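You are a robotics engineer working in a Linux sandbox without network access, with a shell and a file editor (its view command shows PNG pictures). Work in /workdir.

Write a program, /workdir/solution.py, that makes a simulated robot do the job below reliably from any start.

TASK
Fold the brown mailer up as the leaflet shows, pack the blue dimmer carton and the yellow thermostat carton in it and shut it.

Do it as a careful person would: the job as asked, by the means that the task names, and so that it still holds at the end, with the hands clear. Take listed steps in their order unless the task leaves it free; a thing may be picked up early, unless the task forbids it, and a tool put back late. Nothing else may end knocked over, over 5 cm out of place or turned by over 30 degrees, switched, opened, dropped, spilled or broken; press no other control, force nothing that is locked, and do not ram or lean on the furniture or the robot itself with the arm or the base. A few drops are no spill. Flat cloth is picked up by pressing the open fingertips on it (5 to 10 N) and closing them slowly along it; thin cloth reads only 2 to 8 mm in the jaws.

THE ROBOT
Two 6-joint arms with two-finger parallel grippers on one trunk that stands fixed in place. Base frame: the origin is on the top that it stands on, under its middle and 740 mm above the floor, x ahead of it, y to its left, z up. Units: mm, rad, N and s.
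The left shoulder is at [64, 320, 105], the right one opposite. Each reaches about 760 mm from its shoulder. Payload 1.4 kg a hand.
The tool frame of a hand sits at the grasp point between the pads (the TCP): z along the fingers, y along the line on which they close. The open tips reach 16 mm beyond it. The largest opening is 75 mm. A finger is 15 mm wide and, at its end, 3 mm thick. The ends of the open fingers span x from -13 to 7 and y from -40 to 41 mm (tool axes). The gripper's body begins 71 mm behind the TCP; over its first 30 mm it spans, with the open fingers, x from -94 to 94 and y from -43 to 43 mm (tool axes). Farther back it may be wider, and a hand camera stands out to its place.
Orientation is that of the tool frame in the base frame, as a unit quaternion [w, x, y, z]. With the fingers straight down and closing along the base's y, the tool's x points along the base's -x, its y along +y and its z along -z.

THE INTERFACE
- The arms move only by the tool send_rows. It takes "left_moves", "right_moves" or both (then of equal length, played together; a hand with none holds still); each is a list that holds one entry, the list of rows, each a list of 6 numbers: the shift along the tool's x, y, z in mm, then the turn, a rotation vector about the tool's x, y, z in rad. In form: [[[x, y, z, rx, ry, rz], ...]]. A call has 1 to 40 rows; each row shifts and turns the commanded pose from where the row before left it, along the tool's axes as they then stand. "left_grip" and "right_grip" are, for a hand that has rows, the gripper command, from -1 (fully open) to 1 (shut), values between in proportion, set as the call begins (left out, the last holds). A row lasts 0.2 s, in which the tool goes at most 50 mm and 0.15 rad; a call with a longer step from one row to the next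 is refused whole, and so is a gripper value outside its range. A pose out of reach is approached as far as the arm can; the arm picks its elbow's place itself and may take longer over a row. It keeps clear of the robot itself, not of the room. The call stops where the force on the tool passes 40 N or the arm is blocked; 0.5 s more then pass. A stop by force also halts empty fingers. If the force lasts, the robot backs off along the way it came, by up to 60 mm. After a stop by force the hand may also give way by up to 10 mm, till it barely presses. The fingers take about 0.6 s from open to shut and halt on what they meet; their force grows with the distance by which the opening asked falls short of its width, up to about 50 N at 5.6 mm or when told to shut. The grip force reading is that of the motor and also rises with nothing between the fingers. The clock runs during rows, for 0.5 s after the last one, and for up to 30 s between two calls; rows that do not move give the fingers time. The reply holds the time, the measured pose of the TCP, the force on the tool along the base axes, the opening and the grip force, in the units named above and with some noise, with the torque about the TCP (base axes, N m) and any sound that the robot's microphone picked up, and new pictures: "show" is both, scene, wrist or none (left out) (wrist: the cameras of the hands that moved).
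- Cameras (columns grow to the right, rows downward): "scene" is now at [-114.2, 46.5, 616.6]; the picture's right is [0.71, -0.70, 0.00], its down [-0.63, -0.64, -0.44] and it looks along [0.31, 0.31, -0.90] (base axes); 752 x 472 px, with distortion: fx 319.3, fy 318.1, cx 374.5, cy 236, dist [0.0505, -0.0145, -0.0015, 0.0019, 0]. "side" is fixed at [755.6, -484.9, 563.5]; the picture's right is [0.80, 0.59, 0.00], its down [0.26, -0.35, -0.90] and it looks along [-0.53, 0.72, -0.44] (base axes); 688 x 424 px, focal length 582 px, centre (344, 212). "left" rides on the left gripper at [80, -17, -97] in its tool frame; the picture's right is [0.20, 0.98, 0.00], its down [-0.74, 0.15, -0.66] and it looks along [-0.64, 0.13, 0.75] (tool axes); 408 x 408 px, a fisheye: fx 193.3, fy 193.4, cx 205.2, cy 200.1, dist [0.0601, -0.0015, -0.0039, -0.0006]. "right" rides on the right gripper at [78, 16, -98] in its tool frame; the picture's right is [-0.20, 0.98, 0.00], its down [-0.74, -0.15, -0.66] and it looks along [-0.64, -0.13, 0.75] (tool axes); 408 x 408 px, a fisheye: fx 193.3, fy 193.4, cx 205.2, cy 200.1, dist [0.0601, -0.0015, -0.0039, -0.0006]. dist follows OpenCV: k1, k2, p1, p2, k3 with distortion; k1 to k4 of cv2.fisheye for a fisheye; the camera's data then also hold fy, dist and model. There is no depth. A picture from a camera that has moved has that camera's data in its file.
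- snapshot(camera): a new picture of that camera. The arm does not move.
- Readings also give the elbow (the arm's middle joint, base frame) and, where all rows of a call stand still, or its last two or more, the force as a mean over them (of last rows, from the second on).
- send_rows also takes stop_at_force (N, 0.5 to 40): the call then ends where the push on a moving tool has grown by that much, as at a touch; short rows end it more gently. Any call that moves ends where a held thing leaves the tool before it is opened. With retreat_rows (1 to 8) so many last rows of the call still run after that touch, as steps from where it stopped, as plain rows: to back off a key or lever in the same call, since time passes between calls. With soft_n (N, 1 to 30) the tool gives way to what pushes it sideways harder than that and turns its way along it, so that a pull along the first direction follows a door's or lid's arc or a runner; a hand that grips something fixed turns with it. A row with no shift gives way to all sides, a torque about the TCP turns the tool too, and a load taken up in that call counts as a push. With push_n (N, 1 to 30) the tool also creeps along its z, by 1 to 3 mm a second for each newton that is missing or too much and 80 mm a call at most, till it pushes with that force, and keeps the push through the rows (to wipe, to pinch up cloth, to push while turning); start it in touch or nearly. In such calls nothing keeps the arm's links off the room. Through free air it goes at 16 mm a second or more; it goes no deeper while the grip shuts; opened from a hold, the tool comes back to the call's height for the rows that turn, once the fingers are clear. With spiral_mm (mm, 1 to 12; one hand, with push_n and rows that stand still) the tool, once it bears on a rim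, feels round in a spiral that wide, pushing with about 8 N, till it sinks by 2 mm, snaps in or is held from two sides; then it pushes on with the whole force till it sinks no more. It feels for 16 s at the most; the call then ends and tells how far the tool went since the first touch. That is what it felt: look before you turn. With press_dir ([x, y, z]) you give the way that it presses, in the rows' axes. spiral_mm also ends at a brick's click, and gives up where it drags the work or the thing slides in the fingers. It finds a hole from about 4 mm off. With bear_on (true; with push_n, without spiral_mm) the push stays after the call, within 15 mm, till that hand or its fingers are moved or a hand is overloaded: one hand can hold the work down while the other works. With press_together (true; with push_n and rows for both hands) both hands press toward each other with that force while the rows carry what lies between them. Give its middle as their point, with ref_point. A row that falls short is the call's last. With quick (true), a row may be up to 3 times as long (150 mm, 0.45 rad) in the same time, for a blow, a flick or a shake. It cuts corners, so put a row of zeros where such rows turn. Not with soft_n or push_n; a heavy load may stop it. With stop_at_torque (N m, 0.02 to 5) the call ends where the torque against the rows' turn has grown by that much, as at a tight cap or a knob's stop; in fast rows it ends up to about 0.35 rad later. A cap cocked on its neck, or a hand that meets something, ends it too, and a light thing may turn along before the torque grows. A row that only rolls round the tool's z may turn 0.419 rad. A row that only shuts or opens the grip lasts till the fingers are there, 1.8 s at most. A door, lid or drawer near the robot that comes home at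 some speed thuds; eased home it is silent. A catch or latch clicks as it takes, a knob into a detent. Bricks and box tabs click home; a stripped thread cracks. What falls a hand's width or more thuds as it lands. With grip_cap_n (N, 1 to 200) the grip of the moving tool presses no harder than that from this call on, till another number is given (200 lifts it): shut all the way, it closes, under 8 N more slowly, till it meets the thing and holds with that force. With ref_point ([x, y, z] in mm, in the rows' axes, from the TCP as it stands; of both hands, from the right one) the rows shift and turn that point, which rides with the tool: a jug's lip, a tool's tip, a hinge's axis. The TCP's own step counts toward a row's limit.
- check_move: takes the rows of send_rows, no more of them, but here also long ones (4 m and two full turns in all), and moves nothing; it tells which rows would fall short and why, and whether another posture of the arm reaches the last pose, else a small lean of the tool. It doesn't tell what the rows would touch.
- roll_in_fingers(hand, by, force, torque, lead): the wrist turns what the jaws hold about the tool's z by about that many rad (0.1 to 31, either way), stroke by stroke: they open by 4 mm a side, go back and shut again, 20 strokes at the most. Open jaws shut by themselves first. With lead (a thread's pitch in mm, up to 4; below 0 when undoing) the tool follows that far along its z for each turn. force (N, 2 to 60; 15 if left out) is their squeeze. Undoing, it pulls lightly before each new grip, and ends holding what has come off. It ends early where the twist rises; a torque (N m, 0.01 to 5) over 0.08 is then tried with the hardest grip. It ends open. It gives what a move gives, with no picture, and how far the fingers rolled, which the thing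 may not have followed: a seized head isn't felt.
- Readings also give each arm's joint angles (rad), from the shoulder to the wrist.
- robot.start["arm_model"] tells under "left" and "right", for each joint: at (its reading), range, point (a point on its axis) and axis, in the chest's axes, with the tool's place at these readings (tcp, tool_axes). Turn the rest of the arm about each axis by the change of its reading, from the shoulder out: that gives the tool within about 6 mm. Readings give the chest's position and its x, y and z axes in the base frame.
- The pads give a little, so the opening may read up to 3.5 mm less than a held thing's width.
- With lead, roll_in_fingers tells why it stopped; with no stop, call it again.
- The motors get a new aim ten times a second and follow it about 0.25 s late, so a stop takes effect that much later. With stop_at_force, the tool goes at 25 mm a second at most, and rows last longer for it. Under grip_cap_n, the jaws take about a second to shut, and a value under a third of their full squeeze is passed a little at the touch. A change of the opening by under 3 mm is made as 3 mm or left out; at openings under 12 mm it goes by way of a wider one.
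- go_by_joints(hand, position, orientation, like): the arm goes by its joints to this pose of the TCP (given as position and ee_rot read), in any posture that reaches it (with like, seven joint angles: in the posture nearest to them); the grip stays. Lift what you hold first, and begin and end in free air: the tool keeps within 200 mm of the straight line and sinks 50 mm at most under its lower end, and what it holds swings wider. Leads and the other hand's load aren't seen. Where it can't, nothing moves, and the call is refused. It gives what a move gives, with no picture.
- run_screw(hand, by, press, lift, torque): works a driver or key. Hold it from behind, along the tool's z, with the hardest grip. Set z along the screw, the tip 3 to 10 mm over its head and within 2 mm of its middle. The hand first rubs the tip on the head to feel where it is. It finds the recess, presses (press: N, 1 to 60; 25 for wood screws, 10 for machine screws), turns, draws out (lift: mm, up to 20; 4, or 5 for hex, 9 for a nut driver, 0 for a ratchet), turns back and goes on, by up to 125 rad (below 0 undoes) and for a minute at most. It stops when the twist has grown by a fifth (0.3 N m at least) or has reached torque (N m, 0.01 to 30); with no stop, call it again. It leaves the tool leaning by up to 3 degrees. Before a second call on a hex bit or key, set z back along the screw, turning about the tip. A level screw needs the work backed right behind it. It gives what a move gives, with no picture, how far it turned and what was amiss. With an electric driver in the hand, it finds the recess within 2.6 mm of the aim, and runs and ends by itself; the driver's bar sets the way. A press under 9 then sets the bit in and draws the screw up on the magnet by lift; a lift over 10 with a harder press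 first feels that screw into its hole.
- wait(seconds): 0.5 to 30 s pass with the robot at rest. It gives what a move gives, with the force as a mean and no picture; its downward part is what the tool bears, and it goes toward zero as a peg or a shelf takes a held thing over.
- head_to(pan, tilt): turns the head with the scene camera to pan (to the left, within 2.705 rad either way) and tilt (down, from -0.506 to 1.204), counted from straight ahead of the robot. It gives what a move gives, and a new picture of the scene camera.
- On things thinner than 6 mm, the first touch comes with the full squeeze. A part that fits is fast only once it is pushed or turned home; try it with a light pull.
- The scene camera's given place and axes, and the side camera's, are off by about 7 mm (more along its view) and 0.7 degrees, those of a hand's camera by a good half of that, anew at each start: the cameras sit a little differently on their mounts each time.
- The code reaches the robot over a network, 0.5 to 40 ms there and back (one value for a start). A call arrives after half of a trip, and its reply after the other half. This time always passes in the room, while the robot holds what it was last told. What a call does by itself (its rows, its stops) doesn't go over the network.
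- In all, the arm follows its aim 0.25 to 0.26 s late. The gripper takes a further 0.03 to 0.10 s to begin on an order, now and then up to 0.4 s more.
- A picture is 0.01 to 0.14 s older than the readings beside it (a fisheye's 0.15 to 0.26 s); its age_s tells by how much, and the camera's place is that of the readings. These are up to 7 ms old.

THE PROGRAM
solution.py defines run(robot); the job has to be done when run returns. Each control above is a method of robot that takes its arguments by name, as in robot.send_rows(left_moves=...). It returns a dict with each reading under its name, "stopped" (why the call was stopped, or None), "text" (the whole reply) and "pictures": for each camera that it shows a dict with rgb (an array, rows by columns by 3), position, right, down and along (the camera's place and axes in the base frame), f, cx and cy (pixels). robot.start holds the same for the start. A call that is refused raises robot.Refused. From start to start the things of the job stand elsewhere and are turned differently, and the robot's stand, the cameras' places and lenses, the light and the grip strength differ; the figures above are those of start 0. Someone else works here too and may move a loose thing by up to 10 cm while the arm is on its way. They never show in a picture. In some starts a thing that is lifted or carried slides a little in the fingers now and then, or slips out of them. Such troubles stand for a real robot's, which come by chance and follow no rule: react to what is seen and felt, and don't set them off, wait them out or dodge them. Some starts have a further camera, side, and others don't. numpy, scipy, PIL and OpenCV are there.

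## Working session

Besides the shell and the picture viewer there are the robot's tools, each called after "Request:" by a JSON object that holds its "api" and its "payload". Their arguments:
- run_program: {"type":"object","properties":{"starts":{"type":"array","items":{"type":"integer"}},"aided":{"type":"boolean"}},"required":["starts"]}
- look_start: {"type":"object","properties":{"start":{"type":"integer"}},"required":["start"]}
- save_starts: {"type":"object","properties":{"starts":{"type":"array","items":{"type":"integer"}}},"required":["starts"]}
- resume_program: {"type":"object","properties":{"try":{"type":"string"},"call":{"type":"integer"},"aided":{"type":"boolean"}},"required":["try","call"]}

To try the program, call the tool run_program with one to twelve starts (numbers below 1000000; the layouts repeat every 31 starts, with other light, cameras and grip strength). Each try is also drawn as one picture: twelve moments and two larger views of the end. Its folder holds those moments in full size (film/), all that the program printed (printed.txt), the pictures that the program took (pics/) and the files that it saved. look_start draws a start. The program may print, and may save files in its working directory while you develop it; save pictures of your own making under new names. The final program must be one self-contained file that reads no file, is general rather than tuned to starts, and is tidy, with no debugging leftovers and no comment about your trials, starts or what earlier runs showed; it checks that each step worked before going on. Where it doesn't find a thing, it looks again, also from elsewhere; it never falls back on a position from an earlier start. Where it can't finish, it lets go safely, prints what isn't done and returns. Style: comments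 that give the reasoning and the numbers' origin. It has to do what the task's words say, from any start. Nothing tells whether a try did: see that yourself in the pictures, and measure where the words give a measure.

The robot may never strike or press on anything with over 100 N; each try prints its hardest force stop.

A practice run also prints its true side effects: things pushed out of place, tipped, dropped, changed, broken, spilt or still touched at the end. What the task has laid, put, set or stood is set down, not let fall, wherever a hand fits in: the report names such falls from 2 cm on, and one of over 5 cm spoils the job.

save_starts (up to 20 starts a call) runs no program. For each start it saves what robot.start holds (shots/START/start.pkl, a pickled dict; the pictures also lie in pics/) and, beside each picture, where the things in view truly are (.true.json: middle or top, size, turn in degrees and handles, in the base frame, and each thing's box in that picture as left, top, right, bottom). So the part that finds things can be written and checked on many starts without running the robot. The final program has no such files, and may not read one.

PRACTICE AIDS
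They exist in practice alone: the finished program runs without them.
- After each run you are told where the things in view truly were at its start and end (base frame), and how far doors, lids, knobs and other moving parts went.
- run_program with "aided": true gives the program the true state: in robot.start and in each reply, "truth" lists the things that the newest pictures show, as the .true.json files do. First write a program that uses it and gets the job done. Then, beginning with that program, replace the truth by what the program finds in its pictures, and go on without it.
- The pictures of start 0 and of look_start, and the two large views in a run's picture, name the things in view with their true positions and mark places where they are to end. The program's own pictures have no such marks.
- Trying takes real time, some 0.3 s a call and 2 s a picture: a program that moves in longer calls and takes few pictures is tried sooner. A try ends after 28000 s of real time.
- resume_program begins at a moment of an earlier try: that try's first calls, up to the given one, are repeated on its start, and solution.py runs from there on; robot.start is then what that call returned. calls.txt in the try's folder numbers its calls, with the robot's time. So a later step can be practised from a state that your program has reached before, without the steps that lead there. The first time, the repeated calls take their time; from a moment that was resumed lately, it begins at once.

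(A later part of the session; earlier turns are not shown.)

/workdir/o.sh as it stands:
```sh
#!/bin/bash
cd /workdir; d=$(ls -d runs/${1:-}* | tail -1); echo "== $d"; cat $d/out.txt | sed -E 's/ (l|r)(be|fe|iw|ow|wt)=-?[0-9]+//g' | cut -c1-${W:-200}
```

```bash
cd /workdir; cat src/c_arm.py src/j_job.py
```

```text
# ------------------------------------------------------------------ moving

MOST_LEAN = 20 * RAD


class Arm:
    """One arm. A `pose` is (fingertip middle, tool axes) as they truly lie in the base frame."""

    def __init__(self, name, start):
        self.name, self.side = name, 1 if name == 'right' else -1
        self.shoulder = vec(60, -300 * self.side, 105)
        self.offset = np.zeros(9)              # true less read: six joint angles, the shoulder's place
        self.load = None                       # the carton that it holds
        self.read(start)
        self.command = self.reading
        view = View(start['pictures'][name])
        p, R = self.reading
        self.given_mount = self.mount = (R.T @ view.R, R.T @ (view.t - p))

    def read(self, reply):
        if self.name + '_position' in reply:
            self.reading = (vec(*reply[self.name + '_position']), from_quat(reply[self.name + '_ee_rot']))
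            self.force = vec(*reply.get(self.name + '_mean force', reply[self.name + '_wrist_force']))
            self.opening = reply[self.name + '_gripper_width']

    def joints(self, read=None):
        return inverse(*(read or self.reading), self.shoulder)[0]

    def true_tcp(self, q, offset):
        return forward(q + offset[:6], self.shoulder + offset[6:])

    def pose_at(self, q):
        p, R = self.true_tcp(q, self.offset)
        return p + R @ TIP, R

    def pose(self):
        return self.pose_at(self.joints())

    def aim(self):
        return self.pose_at(self.joints(self.command))

    def solve(self, pose):
        """The joint readings that put the hand at a pose, and their room (rad) to the limits;
        200 mm between the hand and the robot's body count as one radian."""
        p, R = pose[0] - pose[1] @ TIP, pose[1]
        q, stretch = inverse(p, R, self.shoulder + self.offset[6:])
        q = q - self.offset[:6]
        return q, min(stretch, self.joint_room(q))

    def nearest(self, pose):
        """The joint readings for a pose. Where the joints lack room for it, the fingertips keep their place and
        the hand leans as little as will do; that lean (rad) is given too."""
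        point, R = pose
        lean = np.zeros(3)
        for _ in range(6):
            q, room = self.solve((point, rot(lean) @ R))
            if room > .02 or np.linalg.norm(lean) > MOST_LEAN:
                break
            slope = vec(*(self.solve((point, rot(lean + e) @ R))[1] - room for e in np.eye(3) * .01)) / .01
            lean += slope * (.03 - room) / (slope @ slope + 1e-3)
        return q, np.linalg.norm(lean) if room > .02 else np.inf

    def joint_room(self, q):
        return min((q - JOINT_LOW).min(), (JOINT_HIGH - q).min(), body_gap(q, self.shoulder) / 200)

    def balls(self, q=None, opening=None):
        q = self.joints() if q is None else q
        balls = arm_balls(q + self.offset[:6], self.shoulder + self.offset[6:], self.opening if opening is None else opening)
        return np.vstack([balls, [*balls[:4, :3].mean(0), 40]]) if self.load else balls

    def room(self, poses):
        return min(self.solve(pose)[1] for pose in poses)

    def loaded(self, pose, force):
        """The pose to command so that the fingertips, at `pose`, press with `force` (N). The joints are
        springs; across the fingers the hand gives 5 mm for each newton, far too much to leave out."""
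        q = self.solve(pose)[0]
        tip = self.pose_at(q)[0]
        torque = np.array([(self.pose_at(q + e)[0] - tip) @ force for e in np.eye(6) * 1e-4]) / 1e-4
        bend = torque / JOINT_STIFFNESS
        # An arm that stays much over 100 mm behind its command counts as blocked.
        return self.pose_at(q + bend * min(1, 85 / (np.linalg.norm(self.pose_at(q + bend)[0] - tip) + 1e-9)))

    def camera_at(self, q, offset):
        p, R = self.true_tcp(q, offset)
        return R @ self.mount[0], p + R @ self.mount[1]


def as_balls(things):
    return np.pad(np.vstack([thing.cloud() for thing in things]), ((0, 0), (0, 1)))


def too_long(a, b):
    return np.linalg.norm(b[0] - a[0]) > 48 or np.linalg.norm(rotvec(a[1].T @ b[1])) > .145


def find_route(arm, first, last, opening, obstacles):
    """Joint angles that lead from first to last clear of the table and of the obstacles (balls), or None.
    The way keeps 20 mm from everything, but for its ends, which may lie nearer."""
    def clearance(q):
        balls = arm.balls(q, opening)
        return min(gap_between(balls, obstacles), (balls[:, 2] - balls[:, 3]).min() - 3), balls[0, :3]

    ends = [clearance(first), clearance(last)]

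    def free(a, b):
        steps = np.linspace(0, 1, int(abs(b - a).max() / .05) + 3)[1:]
        for u in steps[np.argsort(abs(steps - .5))]:
            q = a + (b - a) * u
            gap, tip = clearance(q)
            need = min(20, *(least - 3 + .25 * np.linalg.norm(tip - end) for least, end in ends))
            if gap < need or arm.joint_room(q) < 0 or q[2] < .4:          # under 0.4 the elbow is about to straighten
                return False
        return True

    # Two trees grow from the ends, at random and ever wider, till they meet.
    random, trees = np.random.default_rng(0), ([[first]], [[last]])
    if free(first, last):
        return [last]
    for k in range(400):
        own, other = trees[k % 2], trees[1 - k % 2]
        q = first + (last - first) * random.random() + random.normal(size=6) * min(.15 + k / 200, .7) * vec(1, 1, 1, 1, .6, .6)
        way = min(own, key=lambda way: abs(way[-1] - q).max())
        q = np.clip(way[-1] + (q - way[-1]) * min(1, .5 / abs(q - way[-1]).max()), JOINT_LOW + .05, JOINT_HIGH - .05)
        if free(way[-1], q):
            own.append(way + [q])
            for rest in sorted(other, key=lambda way: abs(way[-1] - q).max())[:2]:
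                if free(q, rest[-1]):
                    way = (own[-1] + rest[::-1])[::1 - k % 2 * 2]
                    short = [first]
                    while len(way) > 1:
                        way = way[next((i for i in range(len(way) - 1, 1, -1) if free(way[0], way[i])), 1):]
                        short.append(way[0])
                    return short[1:]
    return None


class Body:
    """Both arms and the cameras. `things` are what they have to keep clear of; each gives a cloud() of points."""

    rehearses = False

    def __init__(self, robot):
        self.robot, self.things, self.clicks = robot, [], 0
        self.head_shift = np.zeros(6)          # how the head's camera sits off on its mount
        self.last_look = None                  # is called once, when the hands have travelled and are about to touch
        self.left, self.right = self.arms = [Arm(name, robot.start) for name in ('left', 'right')]

    def take(self, reply):
        for arm in self.arms:
            arm.read(reply)
        self.clicks += (reply.get('heard') or '').count('click')
        return reply

    def other(self, arm):
        return self.left if arm is self.right else self.right

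    def balls(self):
        return np.vstack([arm.balls() for arm in self.arms])

    def wait(self, seconds):
        self.take(self.robot.wait(seconds=seconds))

    def move(self, paths, step=25, rest=1, grip=None, **options):
        """Take each arm of `paths` straight through its poses, at `step` mm a row, then stand for `rest` rows."""
        check, self.last_look = self.last_look, None
        if check:
            check()
        paths = {arm: list(p) if isinstance(p, list) else [p] for arm, p in paths.items()}
        legs = max(1, *map(len, paths.values()))
        paths = {arm: ([arm.aim()] + p + (p[-1:] or [arm.aim()]) * legs) for arm, p in paths.items()}
        track = {arm: [] for arm in paths}
        for k in range(legs):
            n = max(max(np.linalg.norm(p[k + 1][0] - p[k][0]) / step,
                        np.linalg.norm(rotvec(p[k][1].T @ p[k + 1][1])) / .11) for p in paths.values())
            for arm, p in paths.items():
                (a, A), (b, B) = p[k], p[k + 1]
                for u in np.linspace(0, 1, max(1, int(np.ceil(n))) + 1)[1:]:
                    q, lean = arm.nearest((a + (b - a) * u, A @ rot(rotvec(A.T @ B) * u)))
                    if lean > MOST_LEAN:
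                        raise Trouble(f'the {arm.name} hand cannot reach {b.round()}')
                    track[arm].append(q)
        self.send(track, rest, grip or {}, options)

    def travel(self, arm, pose, opening):
        """Take an arm through free air to a pose, round whatever is in the way. An opening of None keeps the grip."""
        q, (goal, lean) = arm.joints(arm.command), arm.nearest(pose)
        obstacles = np.vstack([self.other(arm).balls(), as_balls(self.things)])
        route = lean < MOST_LEAN and find_route(arm, q, goal, max(opening or 0, arm.opening), obstacles)
        if not route:
            raise Trouble(f'the {arm.name} hand has no way to {pose[0].round()}')
        track = []
        for corner in route:
            fine = q + (corner - q) * np.linspace(0, 1, 9)[:, None]
            ends = [forward(angles, arm.shoulder) for angles in fine]
            rows = 8 * max(max(np.linalg.norm(b - a) / 30, np.linalg.norm(rotvec(A.T @ B)) / .12)
                           for (a, A), (b, B) in zip(ends, ends[1:]))
            track += list(q + (corner - q) * np.linspace(0, 1, int(rows) + 2)[1:, None])
            q = corner
        self.send({arm: track}, 1, {} if opening is None else {arm: opening}, {})

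    def send(self, track, rest, grip, options):
        for arm, width in grip.items():
            options[arm.name + '_grip'] = float(np.clip(1 - width / 37.5, -1, 1))
        track = {arm: [arm.command] + [forward(q, arm.shoulder) for q in angles + angles[-1:] * rest] for arm, angles in track.items()}
        k = 1
        while k < len(next(iter(track.values()))):
            if any(too_long(*poses[k - 1:k + 1]) for poses in track.values()):
                for poses in track.values():
                    (a, A), (b, B) = poses[k - 1:k + 1]
                    poses.insert(k, ((a + b) / 2, A @ rot(rotvec(A.T @ B) / 2)))
            else:
                k += 1
        for first in range(1, k, 40):
            for arm, poses in track.items():
                rows = []
                for p, R in poses[first:first + 40]:
                    p0, R0 = arm.command
                    rows.append(np.r_[R0.T @ (p - p0), rotvec(R0.T @ R)].round(6).tolist())
                    arm.command = (p, R)
                options[arm.name + '_moves'] = [rows]
            try:
                reply = self.take(self.robot.send_rows(**options))
            except self.robot.Refused as refusal:
                reply = {'stopped': str(refusal)}
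            if reply['stopped'] or 'out of reach' in reply['text']:
                for arm in self.arms if reply['stopped'] else track:      # a stop unloads both arms
                    arm.command = arm.reading
                raise Trouble(reply['stopped'] or 'a hand fell short of its way')

    def holds(self, arm, least=.8):
        """Shut jaws read 0 when they are empty, and 1.9 on one layer of card."""
        return arm.opening > least

    def where(self, arm, expected):
        return arm.pose()[0]

    def touch(self, poses, known=True):
        """Lower hands till they bear on what should lie right under them at `poses`. Where its height is known, correct
        the arms' heights by it: pictures fix the height only to 4 mm, more than the card is thick."""
        def lowered(by):
            return {arm: (p - by * UP, R) for arm, (p, R) in poses.items()}

        self.move(lowered(-8), step=12, rest=0)
        for depth in (10, 16):
            self.move(lowered(depth), step=5, rest=2)
            # A free hand rests within 2 mm of its aim; 4.5 mm above it, it presses with about 5 N.
            landed = [arm for arm in poses if arm.pose()[0][2] - arm.aim()[0][2] > 4.5]
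            if len(landed) == len(poses):
                break
        for arm in landed if known else ():
            arm.offset[8] -= arm.pose()[0][2] - poses[arm][0][2]
        return landed

    def head_view(self, pan=0):
        """A new picture of the head's camera, nearly as far down as it looks."""
        reply = self.take(self.robot.head_to(pan=float(pan), tilt=1.15))
        view = View(reply['pictures']['scene'], self.balls())
        view.R, view.t = remounted(view.given, self.head_shift)
        return view

    def hand_view(self, arm):
        """A new picture of a hand's camera, placed by the calibrated arm."""
        view = View(self.robot.snapshot(camera=arm.name)['pictures'][arm.name])
        view.R, view.t = arm.camera_at(arm.joints(), arm.offset)
        return view



# ------------------------------------------------------------------ the job

# The mailer's poses that leave the joints most room: lid to one side while the walls are raised, then away from the robot.
SIDEWAYS = (vec(285, -15, 196 * RAD), vec(285, 15, -16 * RAD))
FACING = (vec(295, 0, -90 * RAD),)
PARKS = ((230, 400), (200, 470), (330, 450), (120, 520), (300, 330))      # ahead and aside
HEAD = vec(-100, 0, 617)
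EASY = .3                                # strain that is not worth moving the mailer for


def apart(a, b):
    """How much two poses of the mailer differ, on the scale of strain: 200 mm or 60 degrees count as one."""
    return np.linalg.norm(a[:2] - b[:2]) / 200 + abs(wrap(a[2] - b[2])) / (60 * RAD)


class Step:
    """A part of the job: how it is done, how to tell that it is, and where. Its place has to suit all `trials`."""

    def __init__(self, name, act, done, places=FACING, trials=None, needed=True):
        self.name, self.act, self.done, self.places, self.trials, self.needed = name, act, done, places, trials or [act], needed
        self.tries = 0

    def is_open(self, mailer):
        return not self.done(mailer) and (self.needed or self.tries < 2)


class Job:
    def __init__(self, robot):
        self.body = Body(robot)
        self.survey = Survey(self.body)
        self.cartons = [Carton('blue', 'dimmer', (50, 75, 22), 27), Carton('yellow', 'thermostat', (42, 62, 18), -35)]
        self.mailer = self.room = self.obstacles = None
        self.left_to_do = ['find the mailer']

    # -- looking

    def know(self, mailer):
        self.mailer = mailer
        around = [self.room] + [carton for carton in self.cartons if not (carton.packed or carton.lies_in(mailer) or self.holder(carton))]
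        self.body.things = around + [mailer]
        self.obstacles = cKDTree(as_balls(around)[:, :3])

    def holder(self, carton):
        return next((arm for arm in self.body.arms if arm.load is carton), None)

    def others(self):
        """What else may look like card."""
        return self.room.patches

    def park(self, arms, showing, choice=0):
        """Take arms aside, to where they hide least of some points from the head; a later choice takes them elsewhere."""
        things, rays = as_balls(self.body.things), showing - HEAD
< truncated lines 323-366 >
...pose) > .1:
            self.mailer.pose = mailer.pose
            raise Trouble('the mailer has been moved')

    def look_round(self):
        """Find the blank and what stands round it. The arms hide a part, so the head looks again once they are aside."""
        def views():
            return [self.body.head_view(pan) for pan in (1, -1, 0)]

        first = views()
        blank = find_blank(first) or find_blank([self.body.head_view(pan) for pan in (1.8, .5, -.5, -1.8)])
        if not blank:
            raise Trouble('the mailer is nowhere to be seen')
        self.room = Room(first, [blank])
        self.know(blank)
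        self.calibrate(range(3))
        for view in first:
            view.R, view.t = remounted(view.given, self.body.head_shift)
        second = views()
        self.room = Room(first + second, [follow_mailer(first[-1], blank, ())[0], self.mailer])
        for carton in self.cartons:
            any(carton.find(view, self.room.area(), self.room, self.mailer) for view in second + first)
        self.know(self.mailer)

    def calibrate(self, numbers):
        """Picture the blank with both hands, and with the head before and after, to be sure that it has lain still."""
        for _ in range(3):
            self.park(self.body.arms, self.mailer.cloud())
            self.know(self.glance()[1] or self.mailer)
            shots = {arm: [] for arm in self.body.arms}
            for arm in self.body.arms:
                for number in numbers:
                    pose = survey_pose(arm, self.mailer, number)
                    if self.strain([lambda body, _: body.travel(arm, pose, 75)], 1, lying=False) < 1:
                        self.body.travel(arm, pose, 75)
                        shots[arm].append((self.body.hand_view(arm), arm.joints()))
                self.park([arm], self.mailer.cloud())
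            view, mailer = self.glance()
            if mailer and apart(mailer.pose, self.mailer.pose) < .02:
                self.mailer.pose = self.survey.enter(mailer.pose, view, shots)
                self.body.surveyed(self.survey)
                if min(map(self.survey.count, self.body.arms)) >= 2 * len(self.survey.poses):
                    return
                numbers = [number + len(numbers) for number in numbers]
            elif not mailer:
                self.look()
        if min(map(self.survey.count, self.body.arms)) < 2:
            raise Trouble('the hands\' cameras cannot make out the blank')

    # -- finding the mailer a place

    def strain(self, acts, limit, pose=None, lying=True):
        """Rehearse acts with the mailer at a pose; gives infinity once the strain passes the limit."""
        mailer, rehearsal = self.mailer.copy(), Rehearsal(self.body, self.room, self.obstacles, limit)
        mailer.pose = mailer.pose if pose is None else pose
        try:
            for act in acts:
                if lying:
                    rehearsal.lay(mailer)
                act(rehearsal, mailer)
        except Trouble:
            return np.inf
        return max(rehearsal.strain, EASY)

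    def best_place(self, step, limit):
        """The mailer's pose for a step that costs least in strain and in distance from the ideal, if under the limit."""
        grid = np.mgrid[-90:61:15, -160:161:20, -40:41:10].reshape(3, -1).T * (1, 1, RAD)
        turns = [abs(wrap(ideal[2] - self.mailer.pose[2])) / 20 for ideal in step.places]
        options = [(apart(ideal + off, ideal) + turn - min(turns), ideal + off) for ideal, turn in zip(step.places, turns) for off in grid]
        best = None
        for distance, pose in sorted(options, key=lambda option: option[0]):
            if distance / 2 + EASY >= limit:
                break
            cost = distance / 2 + self.strain(step.trials, limit - distance / 2, pose)
            if cost < limit:
                best, limit = pose, cost
        return best, limit

    def way_to(self, goal):
        """Poses that lead the mailer to a goal, by a detour if else it would sweep things or tip off the table."""
        start, shape = self.mailer.pose, within(self.mailer.pose, self.mailer.cloud())

        def cost(corners):
            total = 0
            for a, b in zip([start] + corners, corners):
                count = int(apart(a, b) * 8) + 1
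                for cloud in (placed(between(a, b, u), shape) for u in np.arange(1, count + 1) / count):
                    near = 30 - min(self.obstacles.query(cloud, distance_upper_bound=30)[0].min(), 30)
                    total += (1 + (near / 8) ** 2 + (max(0, 35 - self.room.support([cloud.mean(0)])) / 8) ** 2) * apart(a, b) / count
            return total

        straight = cost([goal])
        if straight > 1.5 * apart(start, goal) + .3:
            vias = [between(start, goal, u) + (dx, dy, 0) for u in (0, .5, 1) for dx in (-60, 0, 60) for dy in (-120, -60, 0, 60, 120)]
            via = min(vias, key=lambda via: cost([via, goal]))
            if cost([via, goal]) < .8 * straight:
                return [via, goal]
        return [goal]

    def slide(self, goal):
        """One stroke of both hands toward a pose. They slip a little, so it aims a little farther."""
        start, angles = self.mailer.pose, self.mailer.angles
        points = [p for p in PRESS_POINTS if (p[1] < 0 or angles['back'] < 15) and (p[1] > -59 or angles['front'] < 15)]
        for u in (1.15, .7, .5, .35, .25):
            for paths in plan_strokes(self.body, self.room, points, start, between(start, goal, u)):
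                if self.strain([partial(stroke, paths=paths)], .6, lying=False) < np.inf:
                    self.body.last_look = self.check_unmoved
                    stroke(self.body, self.mailer, paths)
                    self.mailer.pose = between(start, goal, u * .8)
                    mailer = self.glance()[1]
                    return self.know(mailer) if mailer else self.look()
        raise Trouble('the hands cannot slide the blank')

    def carry(self, corners):
        """Take the mailer along a way, or as much of it as one hand can do."""
        corners = [self.mailer.pose] + corners
        way = [between(a, b, u) for a, b in zip(corners, corners[1:]) for u in np.linspace(0, 1, int(apart(a, b) * 5) + 2)[1:]]
        for count in (len(way), len(way) // 2 + 1, len(way) // 4 + 1):
            acts = [partial(carry, way=way[:count], arm=arm, side=side, x=x)
                    for arm in self.body.arms if not arm.load for side in (arm.side, -arm.side) for x in (45, 0, -45)]
            strains = [self.strain([act], 1.2, lying=False) for act in acts]
            if min(strains) < np.inf:
                return self.perform(acts[np.argmin(strains)])
        raise Trouble('no hand can move the box')

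    def place(self, step):
        """Move the mailer till it lies well for a step."""
        def cost():
            return self.strain(step.trials, 1.7) + min(apart(self.mailer.pose, ideal) for ideal in step.places) / 2

        margin = .15 if self.mailer.angles['front'] > 50 else .25        # carrying is exact, sliding is not
        goal, least = self.best_place(step, min(cost() - margin, 2.5))
        self.body.planned(step, cost(), goal, least)
        for moves in range(9 if goal is not None else 0):
            try:
                way = self.way_to(goal)
                self.carry(way) if self.mailer.angles['front'] > 50 else self.slide(way[0])
            except Trouble as trouble:
                self.recover(trouble)
                self.look()
            if cost() < least + margin + .03 * moves:
                break
        if cost() == np.inf:
            raise Trouble(f'there is no room to {step.name}')

    # -- doing

    def recover(self, trouble):
        """Let go of the mailer and back off, the upper hand first: the lower one keeps it from springing away."""
        print(trouble)
        self.body.last_look = None
        for arm in sorted(self.body.arms, key=lambda arm: -arm.pose()[0][2]):
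            if arm.load and not self.body.holds(arm, arm.load.size[0] - 6):
                arm.load = None
            point, R = arm.pose()
            if point[2] < 100 or gap_between(arm.balls(), as_balls([self.mailer])) < 5:
                with suppress(Trouble):
                    self.body.move({arm: (point, R)}, rest=3)
                    if not arm.load:
                        self.body.move({arm: (point, R)}, rest=2, grip={arm: min(arm.opening + 20, 75)}, grip_cap_n=200)
                with suppress(Trouble):
                    self.body.move({arm: (point - 55 * R[:, 2] + 10 * UP, R)}, step=15)

    def perform(self, act):
        before, self.body.last_look = self.mailer.copy(), self.check_unmoved
        try:
            act(self.body, self.mailer)
        except Trouble as trouble:
            self.recover(trouble)
        self.body.last_look = None
        self.look(before)

    def find_carton(self, carton):
        pan = 0 if carton.pose is None else np.arctan2(carton.pose[1], carton.pose[0] - HEAD[0])
        for choice, pans in enumerate(([pan], [pan, 1, -1], [0, 1.8, -1.8])):
            self.park(self.body.arms, carton.cloud() if carton.pose is not None else self.mailer.cloud(), choice)
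            if any(carton.find(self.body.head_view(pan), self.room.area(), self.room, self.mailer) for pan in pans):
                return self.know(self.mailer)
        raise Trouble(f'the {carton.name} is nowhere to be seen')

    def fetch(self, carton):
        """Pick a carton up. The hand's own camera has the last word on where it lies."""
        self.find_carton(carton)
        for _ in range(3):
            grasps = [(arm, carton.pose + (0, 0, turn)) for arm in self.body.arms for turn in (0, np.pi)]
            leans = []
            for arm, carton.pose in grasps:
                poses = [Hand(self.body, arm, carton, 1).pose(z * UP, CARRYING) for z in (10, 62)]
                leans.append(max(arm.nearest(pose)[1] for pose in poses) - .1 * min(arm.room(poses), .3))
            arm, carton.pose = grasps[np.argmin(leans)]
            hand, expected = over_carton(self.body, carton, arm), carton.pose
            around = placed(expected, [(130 * cosd(a), 130 * sind(a), 20) for a in range(0, 360, 45)])
            if not carton.find(self.body.hand_view(arm), around, self.room, self.mailer):
                self.find_carton(carton)
                continue
            carton.pose[2] = expected[2] + wrap(2 * (carton.pose[2] - expected[2])) / 2
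            self.body.carton_seen(carton, expected)
            if apart(carton.pose, expected) < .3:
                return take_carton(hand, carton)
        raise Trouble(f'the {carton.name} is not where it was seen')

    def pack(self, carton, body, mailer):
        arm = self.holder(carton)
        if not arm:
            body.last_look = None
            self.fetch(carton)
            arm, body.last_look = self.holder(carton), self.check_unmoved
        self.know(mailer)
        hand, berth = Hand(body, arm, mailer, 1), vec(carton.berth, 0, 3)
        hand.reach(berth + vec(0, -6, 93), CARRYING, None)
        if not body.holds(arm, carton.size[0] - 6):
            raise Trouble(f'the {carton.name} has slipped out')
        set_down(hand, berth)
        carton.pose = np.r_[placed(mailer.pose, berth)[:2], mailer.pose[2]]
        self.find_carton(carton)
        carton.packed = carton.lies_in(mailer)

    def stages(self):
        """The leaflet's steps. Within a stage, one that has come undone is done again."""
        def past(angle, *names):
            return lambda mailer: all(mailer.angles[name] > angle for name in names)

        def creased(side):
            return lambda mailer: sum(mailer.angles[name] for name in side_creases(side)[2:]) > 35

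        def over_box(body, mailer):
            for arm in body.arms:
                Rehearsal.lay(body, mailer)
                Hand(body, arm, mailer, 1).reach(vec(0, -6, 96), CARRYING)

        yield [Step('raise the back wall', raise_back_wall, past(62, 'back'), SIDEWAYS, [raise_back_wall, raise_front_wall]),
               Step('raise the front wall', raise_front_wall, past(62, 'front'), SIDEWAYS)]
        # The side that has less room comes first: creased, it is shorter.
        sides = sorted((1, -1), key=lambda side: self.obstacles.query(vec(295, -200 * side, 0))[0])
        word = {1: 'right', -1: 'left'}
        yield ([Step(f'fold the {word[s]} ears in', partial(fold_ears, side=s), past(55, *side_creases(s)[:2])) for s in sides]
               + [Step(f'crease the {word[s]} side wall', partial(crease_side, side=s), creased(s)) for s in sides]
               + [Step('right the long walls', partial(right_walls, side=sides[1]), past(77, 'front', 'back'), needed=False)]
               + [Step(f'roll the {word[s]} side wall over', partial(roll_side, side=s), lambda mailer, s=s: s in mailer.locked) for s in sides])
        yield [Step(f'pack the {carton.name}', partial(self.pack, carton), lambda _, carton=carton: carton.packed, trials=[over_box])
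               for carton in self.cartons]
        yield [Step('fold the wings and the tuck', fold_lid_flaps, lambda mailer: past(75, 'wing+', 'wing-')(mailer) and past(35, 'tuck')(mailer))]
        yield [Step('lower the lid', lower_lid, past(22, 'lid')),
               Step('tuck the lid in', tuck_in, lambda mailer: past(80, 'lid')(mailer) or past(58, 'lid')(mailer) and past(90, 'tuck')(mailer)),
               Step('press the lid shut', press_shut, past(85, 'lid'))]

    def do(self):
        self.look_round()
        stages = list(self.stages())
        self.place(stages[0][0])
        self.calibrate(range(3, 6))
        for k, stage in enumerate(stages):
            while step := next((step for step in stage if step.is_open(self.mailer)), None):
                self.left_to_do = [step.name for step in stage if step.needed and step.is_open(self.mailer)]
                self.left_to_do += [step.name for later in stages[k + 1:] for step in later if step.needed]
                step.tries += 1
                if step.tries > 4:
                    raise Trouble(f'could not {step.name}')
                self.place(step)
                self.body.begin(step)
                self.perform(step.act)

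    def give_up(self, trouble):
        """Put back what is held and take the hands away."""
        self.recover(trouble)
        for arm in self.body.arms:
            with suppress(Trouble):
                if arm.load:
                    hand = Hand(self.body, arm, arm.load, 1)
                    hand.reach(90 * UP, CARRYING, None)
                    set_down(hand, arm.load.foot * UP)
                if self.mailer:
                    self.park([arm], self.mailer.cloud())
        print('Not done:', '; '.join(self.left_to_do))


def run(robot):
    job = Job(robot)
    try:
        job.do()
        print('The mailer is folded, packed and shut.')
    except Trouble as trouble:
        job.give_up(trouble)
```

```bash
cd /workdir; cat src/h_pack.py src/i_lid.py src/b2_model.py; W=230 ./o.sh 079 | tail -60
```

```text
# ------------------------------------------------------------------ packing

CARRYING = (0, None, -90, 25)            # pitched, so that the hand's plate clears the standing lid


def over_carton(body, carton, arm):
    """Bring the open hand over a carton, and give it."""
    hand = Hand(body, arm, carton, 1)
    hand.reach(vec(0, 0, 92 if carton.foot == 3 else 62), CARRYING, min(carton.size[0] + 26, 75))
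    return hand


def take_carton(hand, carton):
    """Grip a carton across its width, 2 mm over what it stands on; that is felt, since it tells how low to set it down."""
    body, low = hand.body, vec(0, 0, carton.foot + 3)
    hand.follow((low + 42 * UP, CARRYING), step=15)
    body.touch({hand.arm: hand.pose(low, CARRYING)}, known=False)
    low = low + hand.miss(low, CARRYING)[2] * UP
    body.note('landed')
    if low[2] > carton.foot + 15:
        raise Trouble(f'the fingers came down on the {carton.name}')
    hand.go((low + 2 * UP, CARRYING), rest=0)
    hand.go((low + 2 * UP, CARRYING), opening=0, rest=7, grip_cap_n=25)
    body.note('gripped')
    if not body.holds(hand.arm, carton.size[0] - 6):
        raise Trouble(f'the fingers missed the {carton.name}')
    hand.arm.load = carton
    hand.go((vec(0, 0, 92 if carton.foot == 3 else 50), CARRYING), step=15)


def set_down(hand, point):
    """Lower the hand's carton till it stands at a point, and let go of it."""
    body, carton, low = hand.body, hand.arm.load, point + 5 * UP
    lag = hand.follow((low + 76 * UP, CARRYING), (low + 20 * UP, CARRYING), step=15) * (1, 1, 0)
    hand.go((low + lag - 5 * UP, CARRYING), step=5, rest=2)
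    body.note('set')
    if hand.miss(low, CARRYING)[2] > 11:
        hand.go((low + 85 * UP, CARRYING), step=15)
        raise Trouble(f'the {carton.name} does not go down')
    hand.go((low + lag - 2 * UP, CARRYING), opening=carton.size[0] + 9, rest=4, grip_cap_n=200)
    hand.arm.load = None
    hand.go((low + vec(0, -8, 88), CARRYING), step=18)


# ------------------------------------------------------------------ the lid

def on_lid(panel, x, y, z=MID, wing=0, **angles):
    """A point of the flat blank, and the turn of its panel, once the box stands and the lid's creases are at `angles`."""
    R, t = panel_frames({'back': 89, 'wing+': wing, **angles})[panel]
    return R @ vec(x, y, z) + t, R


def from_the_side(slant):
    """Tool axes, on the flat blank, of jaws that come in along X; by `slant` they point toward the box."""
    return rot_z(slant * RAD) @ vec([0, 0, -1], [-1, 0, 0], [0, 1, 0])


def together(hands, *waypoints, opening=None, **options):
    """Take both hands through the same waypoints, mirrored; a list gives each hand its own."""
    if opening is not None:
        options['grip'] = {hand.arm: opening for hand in hands}
    hands[0].body.move({hand.arm: [hand.pose(*(w[k] if isinstance(w, list) else w)) for w in waypoints]
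                        for k, hand in enumerate(hands)}, **options)


def on_wing(wing, x=104):
    point, R = on_lid('wing+', x, 178 + (x - 104) * .33, wing=wing)
    return point, R @ from_the_side(18)


def take_wing(hand):
    angle = min(hand.mailer.angles['wing' + SIGN[hand.side]], 60)
    hand.reach(*on_wing(angle, 165), 55)
    hand.go(on_wing(angle), step=15)
    hand.grip(*on_wing(angle), 'wing')


def crease_tuck(hand):
    """Twist the tuck over from the side. It is left half open: only its spring against the front wall keeps the lid shut."""
    def gripped(angle, x=54):
        point, R = on_lid('tuck', x, 263, tuck=angle)
        return point, R @ from_the_side(2)

    hand.reach(*gripped(0, 102), 60)
    hand.go(gripped(0), step=15)
    hand.grip(*gripped(0), 'tuck')
    hand.go(*((*gripped(a), -3 * UP) for a in np.linspace(0, 108, 5)), step=10, rest=SET)
    hand.body.note('twisted')
    hand.go(*(gripped(a) for a in (85, 65)), step=10)
    hand.go(gripped(65), opening=36, rest=2)
    hand.go(gripped(65, 100))
    hand.mailer.angles['tuck'] = 65


def fold_wings(hands):
    """Fold each wing flat on to the lid, from where it springs back to square. The other hand holds the box."""
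    def astride(x, ahead, push=0):
        point, R = on_lid('lid', x, 178, MID + ahead)
        return point, R @ from_the_side(12), vec(-push, 0, -1)

    body = hands[0].body
    for hand in hands:
        hand.go(*((*on_wing(a), -1.5 * UP) for a in (30, 60, 85, 110, 85, 58)), step=12)
        hand.go(on_wing(56), opening=30, rest=2)
        hand.go(on_wing(56, 160), (vec(150, 10, 135), on_wing(25)[1]), astride(140, 5)[:2], step=18, rest=0)
        body.note('released')
        for x, ahead, opening, push in ((110, 5, 50, 0), (85, 5, 50, 3), (65, 5, 50, 4), (50, 8, 36, 4), (45, 6, 20, 2), (45, 1.5, 0, 0)):
            hand.go(astride(x, ahead, push), opening=opening, step=8, rest=2)
        body.note('pinched')
    body.wait(5)
    together(hands, astride(45, 8), opening=36, rest=2)
    together(hands, astride(70, 5), astride(125, 5), step=12)
    body.note('wings done')
    hands[0].mailer.angles.update({'wing+': 95, 'wing-': 95})


def fold_lid_flaps(body, mailer):
    hands = [hand_at(body, mailer, side) for side in (1, -1)]
    take_wing(hands[1])
    if mailer.angles['tuck'] < 35:
        crease_tuck(hands[0])
    take_wing(hands[0])
    fold_wings(hands)


def lower_lid(body, mailer):
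    """Break the lid's crease, which takes the wings inside the walls. The fingers' straight edge lies across the lid's
    corner and slides on it, so that the push is too steep to shift the box."""
    hand, across = hand_at(body, mailer, 1), (62, 140, -40, 0)

    def on_corner(lid, above=0):
        R = tool(*across[:3])
        return on_lid('lid', 20, 236.2, 0, lid=lid)[0] + (15 + lid / 4) * R[:, 2] - 6 * R[:, 0] + above * UP, across

    hand.reach(*on_corner(0, 25))
    hand.go(*((*on_corner(lid), vec(0, -.4, -1) * force) for lid, force in ((3, 3), (15, 5), (26, 5), (36, 4), (46, 3))), step=8)
    hand.body.note('lid 46')
    hand.go((*on_corner(54), vec(0, 0, -2)), step=8, rest=SET)
    hand.body.note('lid 54')
    hand.go(on_corner(45, 10), on_corner(33, 30), step=10)
    mailer.angles['lid'] = 34


def tuck_in(body, mailer):
    """Straddle the corner of lid and tuck. The front finger bends the tuck till it clears the front wall, the rear one
    brings the lid down. The box is too light to bend the tuck against, so the other hand stands behind it."""
    def wedge(lid, tuck, radius, push=0, above=0):
        front, rear = on_lid('tuck', 5, 236.2 + radius, 0, lid=lid, tuck=tuck)[0], on_lid('lid', 5, 201, 0, lid=lid)[0]
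        R = rot([np.arctan2(*(rear - front)[:0:-1]), 0, 0]) @ tool(45, 180, 0)
        return ((front + rear) / 2 - 6 * R[:, 0] - above * R[:, 2], R, vec(0, push, 0)), np.linalg.norm(front - rear)

    hand, stop = (hand_at(body, mailer, side) for side in (1, -1))
    behind, leaning = vec(15, 64, 46), rot([-20 * RAD, 0, 0]) @ tool(50, 180, 0)
    stop.reach(behind + vec(20, 25, 25), leaning)
    stop.go((behind, leaning), step=10)
    lid, tuck = mailer.angles['lid'], mailer.angles['tuck']
    (point, R, _), width = wedge(lid, tuck, 44, above=30)
    hand.reach(point, R, width)
    hand.go(wedge(lid, tuck, 44)[0], wedge(lid + 5, tuck + 3, 44, .5)[0], step=8)
    hand.body.note('seated')
    for lid, tuck, radius, push in ((42, 82, 43, 1.5), (47, 100, 41, 2.5), (52, 117, 39, 3), (61, 117, 37, 3), (70, 113, 34, 2.5)):
        waypoint, width = wedge(lid, tuck, radius, push)
        together((hand, stop), [waypoint, (behind, leaning, vec(0, -push, 0))], grip={hand.arm: width}, step=6, rest=2)
        hand.body.note(f'wedge {lid} {tuck} {hand.miss(*waypoint[:2])}')
    body.wait(4)
    together((hand, stop), [wedge(70, 113, 34, above=4)[0], (behind + vec(0, 5, 0), leaning)], grip={hand.arm: 54}, step=8)
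    together((hand, stop), [wedge(70, 113, 34, above=60)[0], (behind + vec(60, 25, 60), leaning)], step=12)
    mailer.angles.update(lid=68, tuck=106)


def press_shut(body, mailer):
    """Press the lid home and hold it till its crease has set."""
    hand, upright = hand_at(body, mailer, 1), (10, 160, -60, 0)

    def on_top(lid, force=0, above=0):
        return on_lid('lid', 5, 215, -2, lid=lid)[0] + above * UP, upright, -force * UP

    lid = mailer.angles['lid']
    hand.reach(*on_top(lid, above=25)[:2])
    hand.go(on_top(lid), on_top(82, 6), on_top(90, 12), step=6, rest=SET)
    hand.body.note('pressed')
    hand.go(on_top(90), on_top(90, above=10), step=3, rest=0)
    hand.go(on_top(90, above=55))
    mailer.angles.update(lid=90, tuck=91)

# ------------------------------------------------------------------ the hinged mailer

def mirrored(half):
    return half + [(-x, y) for x, y in half[::-1]]


def panel_table():
    """name: (parent, a point of the crease, direction away from it, outline), all on the flat blank.
    Side panels are named with + or - for their side."""
    ear = [(90, 63), (145, 64.5), (145, 103.5), (119.5, 117.3), (90, 119.5)]
    table = {'floor': (None, (0, 0), (0, 1), mirrored([(93.3, -59), (93.3, 59)])),
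             'front': ('floor', (0, -59), (0, -1), mirrored([(90, -121.3), (90, -59)])),
             'back': ('floor', (0, 59), (0, 1), mirrored([(90, 59), (90, 122)])),
             'lid': ('back', (0, 122), (0, 1), mirrored([(82.2, 122), (82.2, 236.2)])),
             'tuck': ('lid', (0, 236.2), (0, 1), mirrored([(77, 236.2), (77, 270), (74, 281), (66, 289), (55, 291.5)]))}
    for s, side in ((1, '+'), (-1, '-')):
        for name, parent, x, outline in (
                ('front ear', 'front', 90, [(x, -y) for x, y in ear]), ('back ear', 'back', 90, ear),
                ('outer', 'floor', 93.3, [(93.3, -60), (156.3, -60), (156.3, 60), (93.3, 60)]),
                ('top', 'outer' + side, 156.3, [(156.3, -58), (163.1, -56), (163.1, 56), (156.3, 58)]),
                ('inner', 'top' + side, 163.1, [(163.1, -56), (223, -53), (223, 53), (163.1, 56)]),
                ('wing', 'lid', 82.2, [(82.2, 124), (100, 129), (116, 143.5), (128, 160), (135.5, 173), (135.5, 208),
                                       (82.2, 227.3)])):
            table[name + side] = (parent, (s * x, 0), (s, 0), [(s * x, y) for x, y in outline])
    return table


PANELS = panel_table()
MID = 1.5                                # the creases lie in the middle of the card


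def panel_frames(angles):
    """For each panel the turn and shift that take its flat points to mailer axes; angles in degrees."""
    frames = {None: (np.eye(3), np.zeros(3))}
    for name, (parent, point, away, _) in PANELS.items():
        (R, t), point = frames[parent], vec(*point, MID)
        fold = rot(vec(away[1], -away[0], 0) * angles.get(name, 0) * RAD)
        frames[name] = (R @ fold, t + R @ (point - fold @ point))
    return frames


def on_panel(angles, name, x, y, z=MID):
    R, t = panel_frames(angles)[name]
    return R @ vec(x, y, z) + t


def panel_cloud(outline, spacing=14):
    """Points all over a flat panel."""
    corners = np.array(outline, np.float32)
    (x0, y0), (x1, y1) = corners.min(0), corners.max(0)
    grid = [(x, y) for x in np.linspace(x0, x1, int((x1 - x0) / spacing) + 2)
            for y in np.linspace(y0, y1, int((y1 - y0) / spacing) + 2)]
    return np.array([(x, y, MID) for x, y in grid if cv2.pointPolygonTest(corners, (float(x), float(y)), True) > -4])


CLOUDS = {name: panel_cloud(panel[3]) for name, panel in PANELS.items()}


SIGN = {1: '+', -1: '-'}


def side_creases(side):
    return [name + SIGN[side] for name in ('front ear', 'back ear', 'outer', 'top', 'inner')]


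class Mailer:
    """What is known of the mailer: its pose (x, y, yaw), its creases' angles in degrees, and which sides are locked."""

    def __init__(self, pose, angles=None, locked=()):
        self.pose, self.angles, self.locked = np.array(pose, float), dict.fromkeys(PANELS, 0) | (angles or {}), set(locked)

    def copy(self, angles=None):
        return Mailer(self.pose, self.angles | (angles or {}), self.locked)

    def lock(self, side):
        self.locked.add(side)
        self.angles.update(dict.fromkeys(side_creases(side) + ['front', 'back'], 90))

    def cloud(self):
        frames = panel_frames(self.angles)
        return placed(self.pose, np.vstack([points @ frames[name][0].T + frames[name][1] for name, points in CLOUDS.items()]))

    def spreads(self):
        """The creases that are free to move, and by how much (degrees) a fit may turn each at one go."""
        fixed = ['floor'] + [name for side in self.locked for name in side_creases(side)]
        return {name: 1 if self.locked and name in ('front', 'back') else 5 for name in PANELS if name not in fixed}

    def choices(self):
        """For each loose part, all the ways in which it may stand."""
        parts = [] if self.locked else [[{name: a} for a in range(0, 110, 6)] for name in ('back', 'front')]
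        shutting = len(self.locked) == 2
        parts.append([{'lid': a, 'tuck': b} for a in range(-12, 97 if shutting else 25, 6) for b in range(-15, 125 if shutting else 35, 12)])
        for side, sign in SIGN.items():
            if shutting:
                parts.append([{'wing' + sign: a} for a in range(0, 130, 10)])
            if side not in self.locked:
                parts += [[{ear + sign: a} for a in range(-24, 110, 8)] for ear in ('front ear', 'back ear')]
                parts.append([{'outer' + sign: a, 'top' + sign: b, 'inner' + sign: b} for a in range(0, 91, 10) for b in range(0, 91, 10)])
        return parts
== runs/079_start1
   6 t12 seen [231. 179.] 104 d0.003 s0.97 e[11.2 -1.2] -0.0
   21 t39 seen [231. 179.] 104 d0.003 s0.97 e[11.2 -1.1] -0.1
survey [1, 3, 3] [-0.3  0.   0.1  2.5 -1.5  0.5 12.3  0.9 -2.2] [ 0.5 -0.3  0.2  3.4  2.4 -2.9 14.5  1.9 -6.8] [-0.7  2.5  4.7 -1.  -0.5  0.3] [0.1] [ 3.6 -1.1]
   plan raise the back wall: here inf -> [285. -15. 196.] 0.30 cpu4
   27 t56 seen [224. 180.] 104 d0.007 s0.62 e[4.2 0. ] 0.1
   32 t68 seen [263. -49.] 179 d0.008 s0.66 e[ 7.5 -0.8] -0.1
   35 t74 seen [261. -48.] 179 d0.007 s0.86 e[ 5.8 -0.1] 0.5
   41 t84 seen [288. -11.] -163 d0.000 s0.85 e[ 4.7 -0.4] 0.3
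   44 t93 seen [288. -11.] -163 d0.000 s1.00 e[ 4.6 -0.3] 0.3
   59 t124 seen [288. -11.] -163 d0.000 s1.00 e[ 4.6 -0.3] 0.3
survey [2, 6, 5] [-0.3 -0.   0.4  2.5 -1.8  0.8 12.8 -0.2 -1.5] [ 0.4  0.   0.2  3.   2.3 -2.9 13.7  2.  -4.3] [-0.9  3.3  5.3 -0.8 -0.6  0.5] [0.1] [5.2 0.3]
   plan raise the back wall: here 0.32 cpu8
== 59 t124 raise the back wall #1
   62 t133 seen [288. -11.] -163 d0.000 s0.94 e[4.8 0.2] 0.2
69       lifted True: l [-57.2 -88.6 118.8] e[ 12.9 -55.9  -3.6] F[  1.7 -11.    5.6] w0 r [-20.2  82.6  -1.9] e[-31.3  -8.7  40.3] F[-0.   4.  21.3] w0 | M[287.0, -23.0] -163.0 t37 bw=37 fw=9
73       under: l [-54.5 -60.7 101.9] e[ 2.2 -6.7 -6.4] F[ 1.2 -2.3 -1.5] w50 r [-20.2  85.8  -1.9] e[-31.2  -8.7  40.4] F[ 0.7  4.  22.7] w0 | M[286.0, -20.0] -163.0 t32 bw=32 fw=3
78       held: l [-51.1 -78.2  23.3] e[-22.9  41.3  45.2] F[ 0.4 -4.6 12.2] w2 r [ -9.7 306.2  85.9] e[-0.   0.7  0.9] F[ 0.7 -1.6 -0.3] w0 | M[286.0, -16.0] -164.0 t0 bw=7 fw=52
81       under: l [-51.2 -77.9  23.2] e[-23.   41.5  45.1] F[ 1.4 -5.8 13.6] w2 r [  1.  196.9 127.8] e[-1.6  5.9 -3.6] F[-0.8  3.6  0.6] w50 | M[286.0, -16.0] -164.0 t0 bw=30 fw=53 l=8 tf=2
87       pushed: l [-51.4 -78.3  23.3] e[-21.9  42.7  45.1] F[ 0.4 -3.5 11.8] w2 r [-23.7  43.2  52. ] e[-5.6  8.2 -2.6] F[-2.   3.3  2.1] w0 | M[283.0, -18.0] -165.0 t0 bw=110 fw=52
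91       pressed: l [-53.5 -84.6  16.9] e[-17.5  29.   43. ] F[-0.8 -0.3  9.5] w2 r [-17.7   9.   17.1] e[-52.2 -17.7  48.1] F[-3.1  5.8 19.3] w0 | M[283.0, -17.0] -164.0 t0 bw=161 fw=34 l=-10 tf=-3
98 t213 seen [289. -13.] -164 d0.000 s1.00 e[4.6 0.5] -0.0 f29 b90 be+-33 be--25
   plan raise the front wall: here 0.31 cpu13
== 98 t213 raise the front wall #1
   101 t230 seen [289. -13.] -164 d0.000 s0.53 e[4.9 0.4] 0.0
104       held: l [ -56.  -155.    37.2] e[ 0.6 -1.8  0.7] F[-0.8 -0.6  0.1] w0 r [70.9  6.8  1.8] e[-36.  -22.1  37. ] F[ 1.3  1.  23. ] w0 | M[284.0, -13.0] -164.0 t0 bw=91 fw=29
113       pressed: l [-46.6 -22.7  21.5] e[-12.4  34.4  52.2] F[ 0.6 -6.  16.6] w0 r [71.1  6.4  2.1] e[-35.2 -23.7  37.3] F[ 0.7  2.5 21.9] w0 | M[286.0, -17.0] -167.0 t0 bw=91 fw=152
118 t269 seen [290. -17.] -167 d0.000 s1.00 e[4.4 0.2] 0.3 f87 b90 fe+-19 be+-35 fe--21 be--24 o--6 t-7 i-7
   plan fold the left ears in: here inf -> [295.   0. -90.] 0.30 cpu18
   120 t280 seen [291. -16.] -167 d0.000 s0.83 e[4.6 0.5] 0.3
127 t296 seen [297.  -1.] -90 d0.000 s1.00 e[4.7 0.4] -0.1 f85 b85 fe+-20 be+-35 fe--19 be--35
== 127 t296 fold the left ears in #1
   130 t309 seen [296.  -2.] -90 d0.000 s0.78 e[ 4.5 -0.6] -0.1
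140 t348 seen [308. -15.] -97 d0.000 s1.00 e[5.  0.9] -0.2 f86 b84 fe+-21 be+-34 fe-28 be--35
   plan fold the left ears in: here 0.41 cpu28
== 140 t348 fold the left ears in #2
   143 t361 seen [308. -16.] -97 d0.000 s0.75 e[ 4.8 -0.2] -0.1
153 t399 seen [307. -15.] -97 d0.000 s1.00 e[4.5 0.5] -0.1 f73 b82 fe+-20 be+-35 fe-89 be--36
   plan fold the left ears in: here 0.41 cpu33
== 153 t399 fold the left ears in #3
   156 t412 seen [307. -16.] -97 d0.000 s0.75 e[ 4.2 -0.3] -0.0
166 t450 seen [307. -16.] -97 d0.000 s1.00 e[3.7 0.4] -0.2 f73 b82 fe+-19 be+-35 fe-94 be--36
   plan fold the left ears in: here 0.41 cpu39
== 166 t450 fold the left ears in #4
   169 t464 seen [306. -16.] -97 d0.000 s0.75 e[ 3.3 -0.4] -0.1
179 t501 seen [307. -16.] -97 d0.000 s1.00 e[3.7 1. ] -0.1 f73 b82 fe+-20 be+-35 fe-94 be--37
## could not fold the left ears in
## Not done: fold the left ears in; fold the right ears in; crease the left side wall; crease the right side wall; roll the left side wall over; roll the right side wall over; pack the blue dimmer carton; pack the yellow thermosta
calls 179 t 501.0 cpu 43
```

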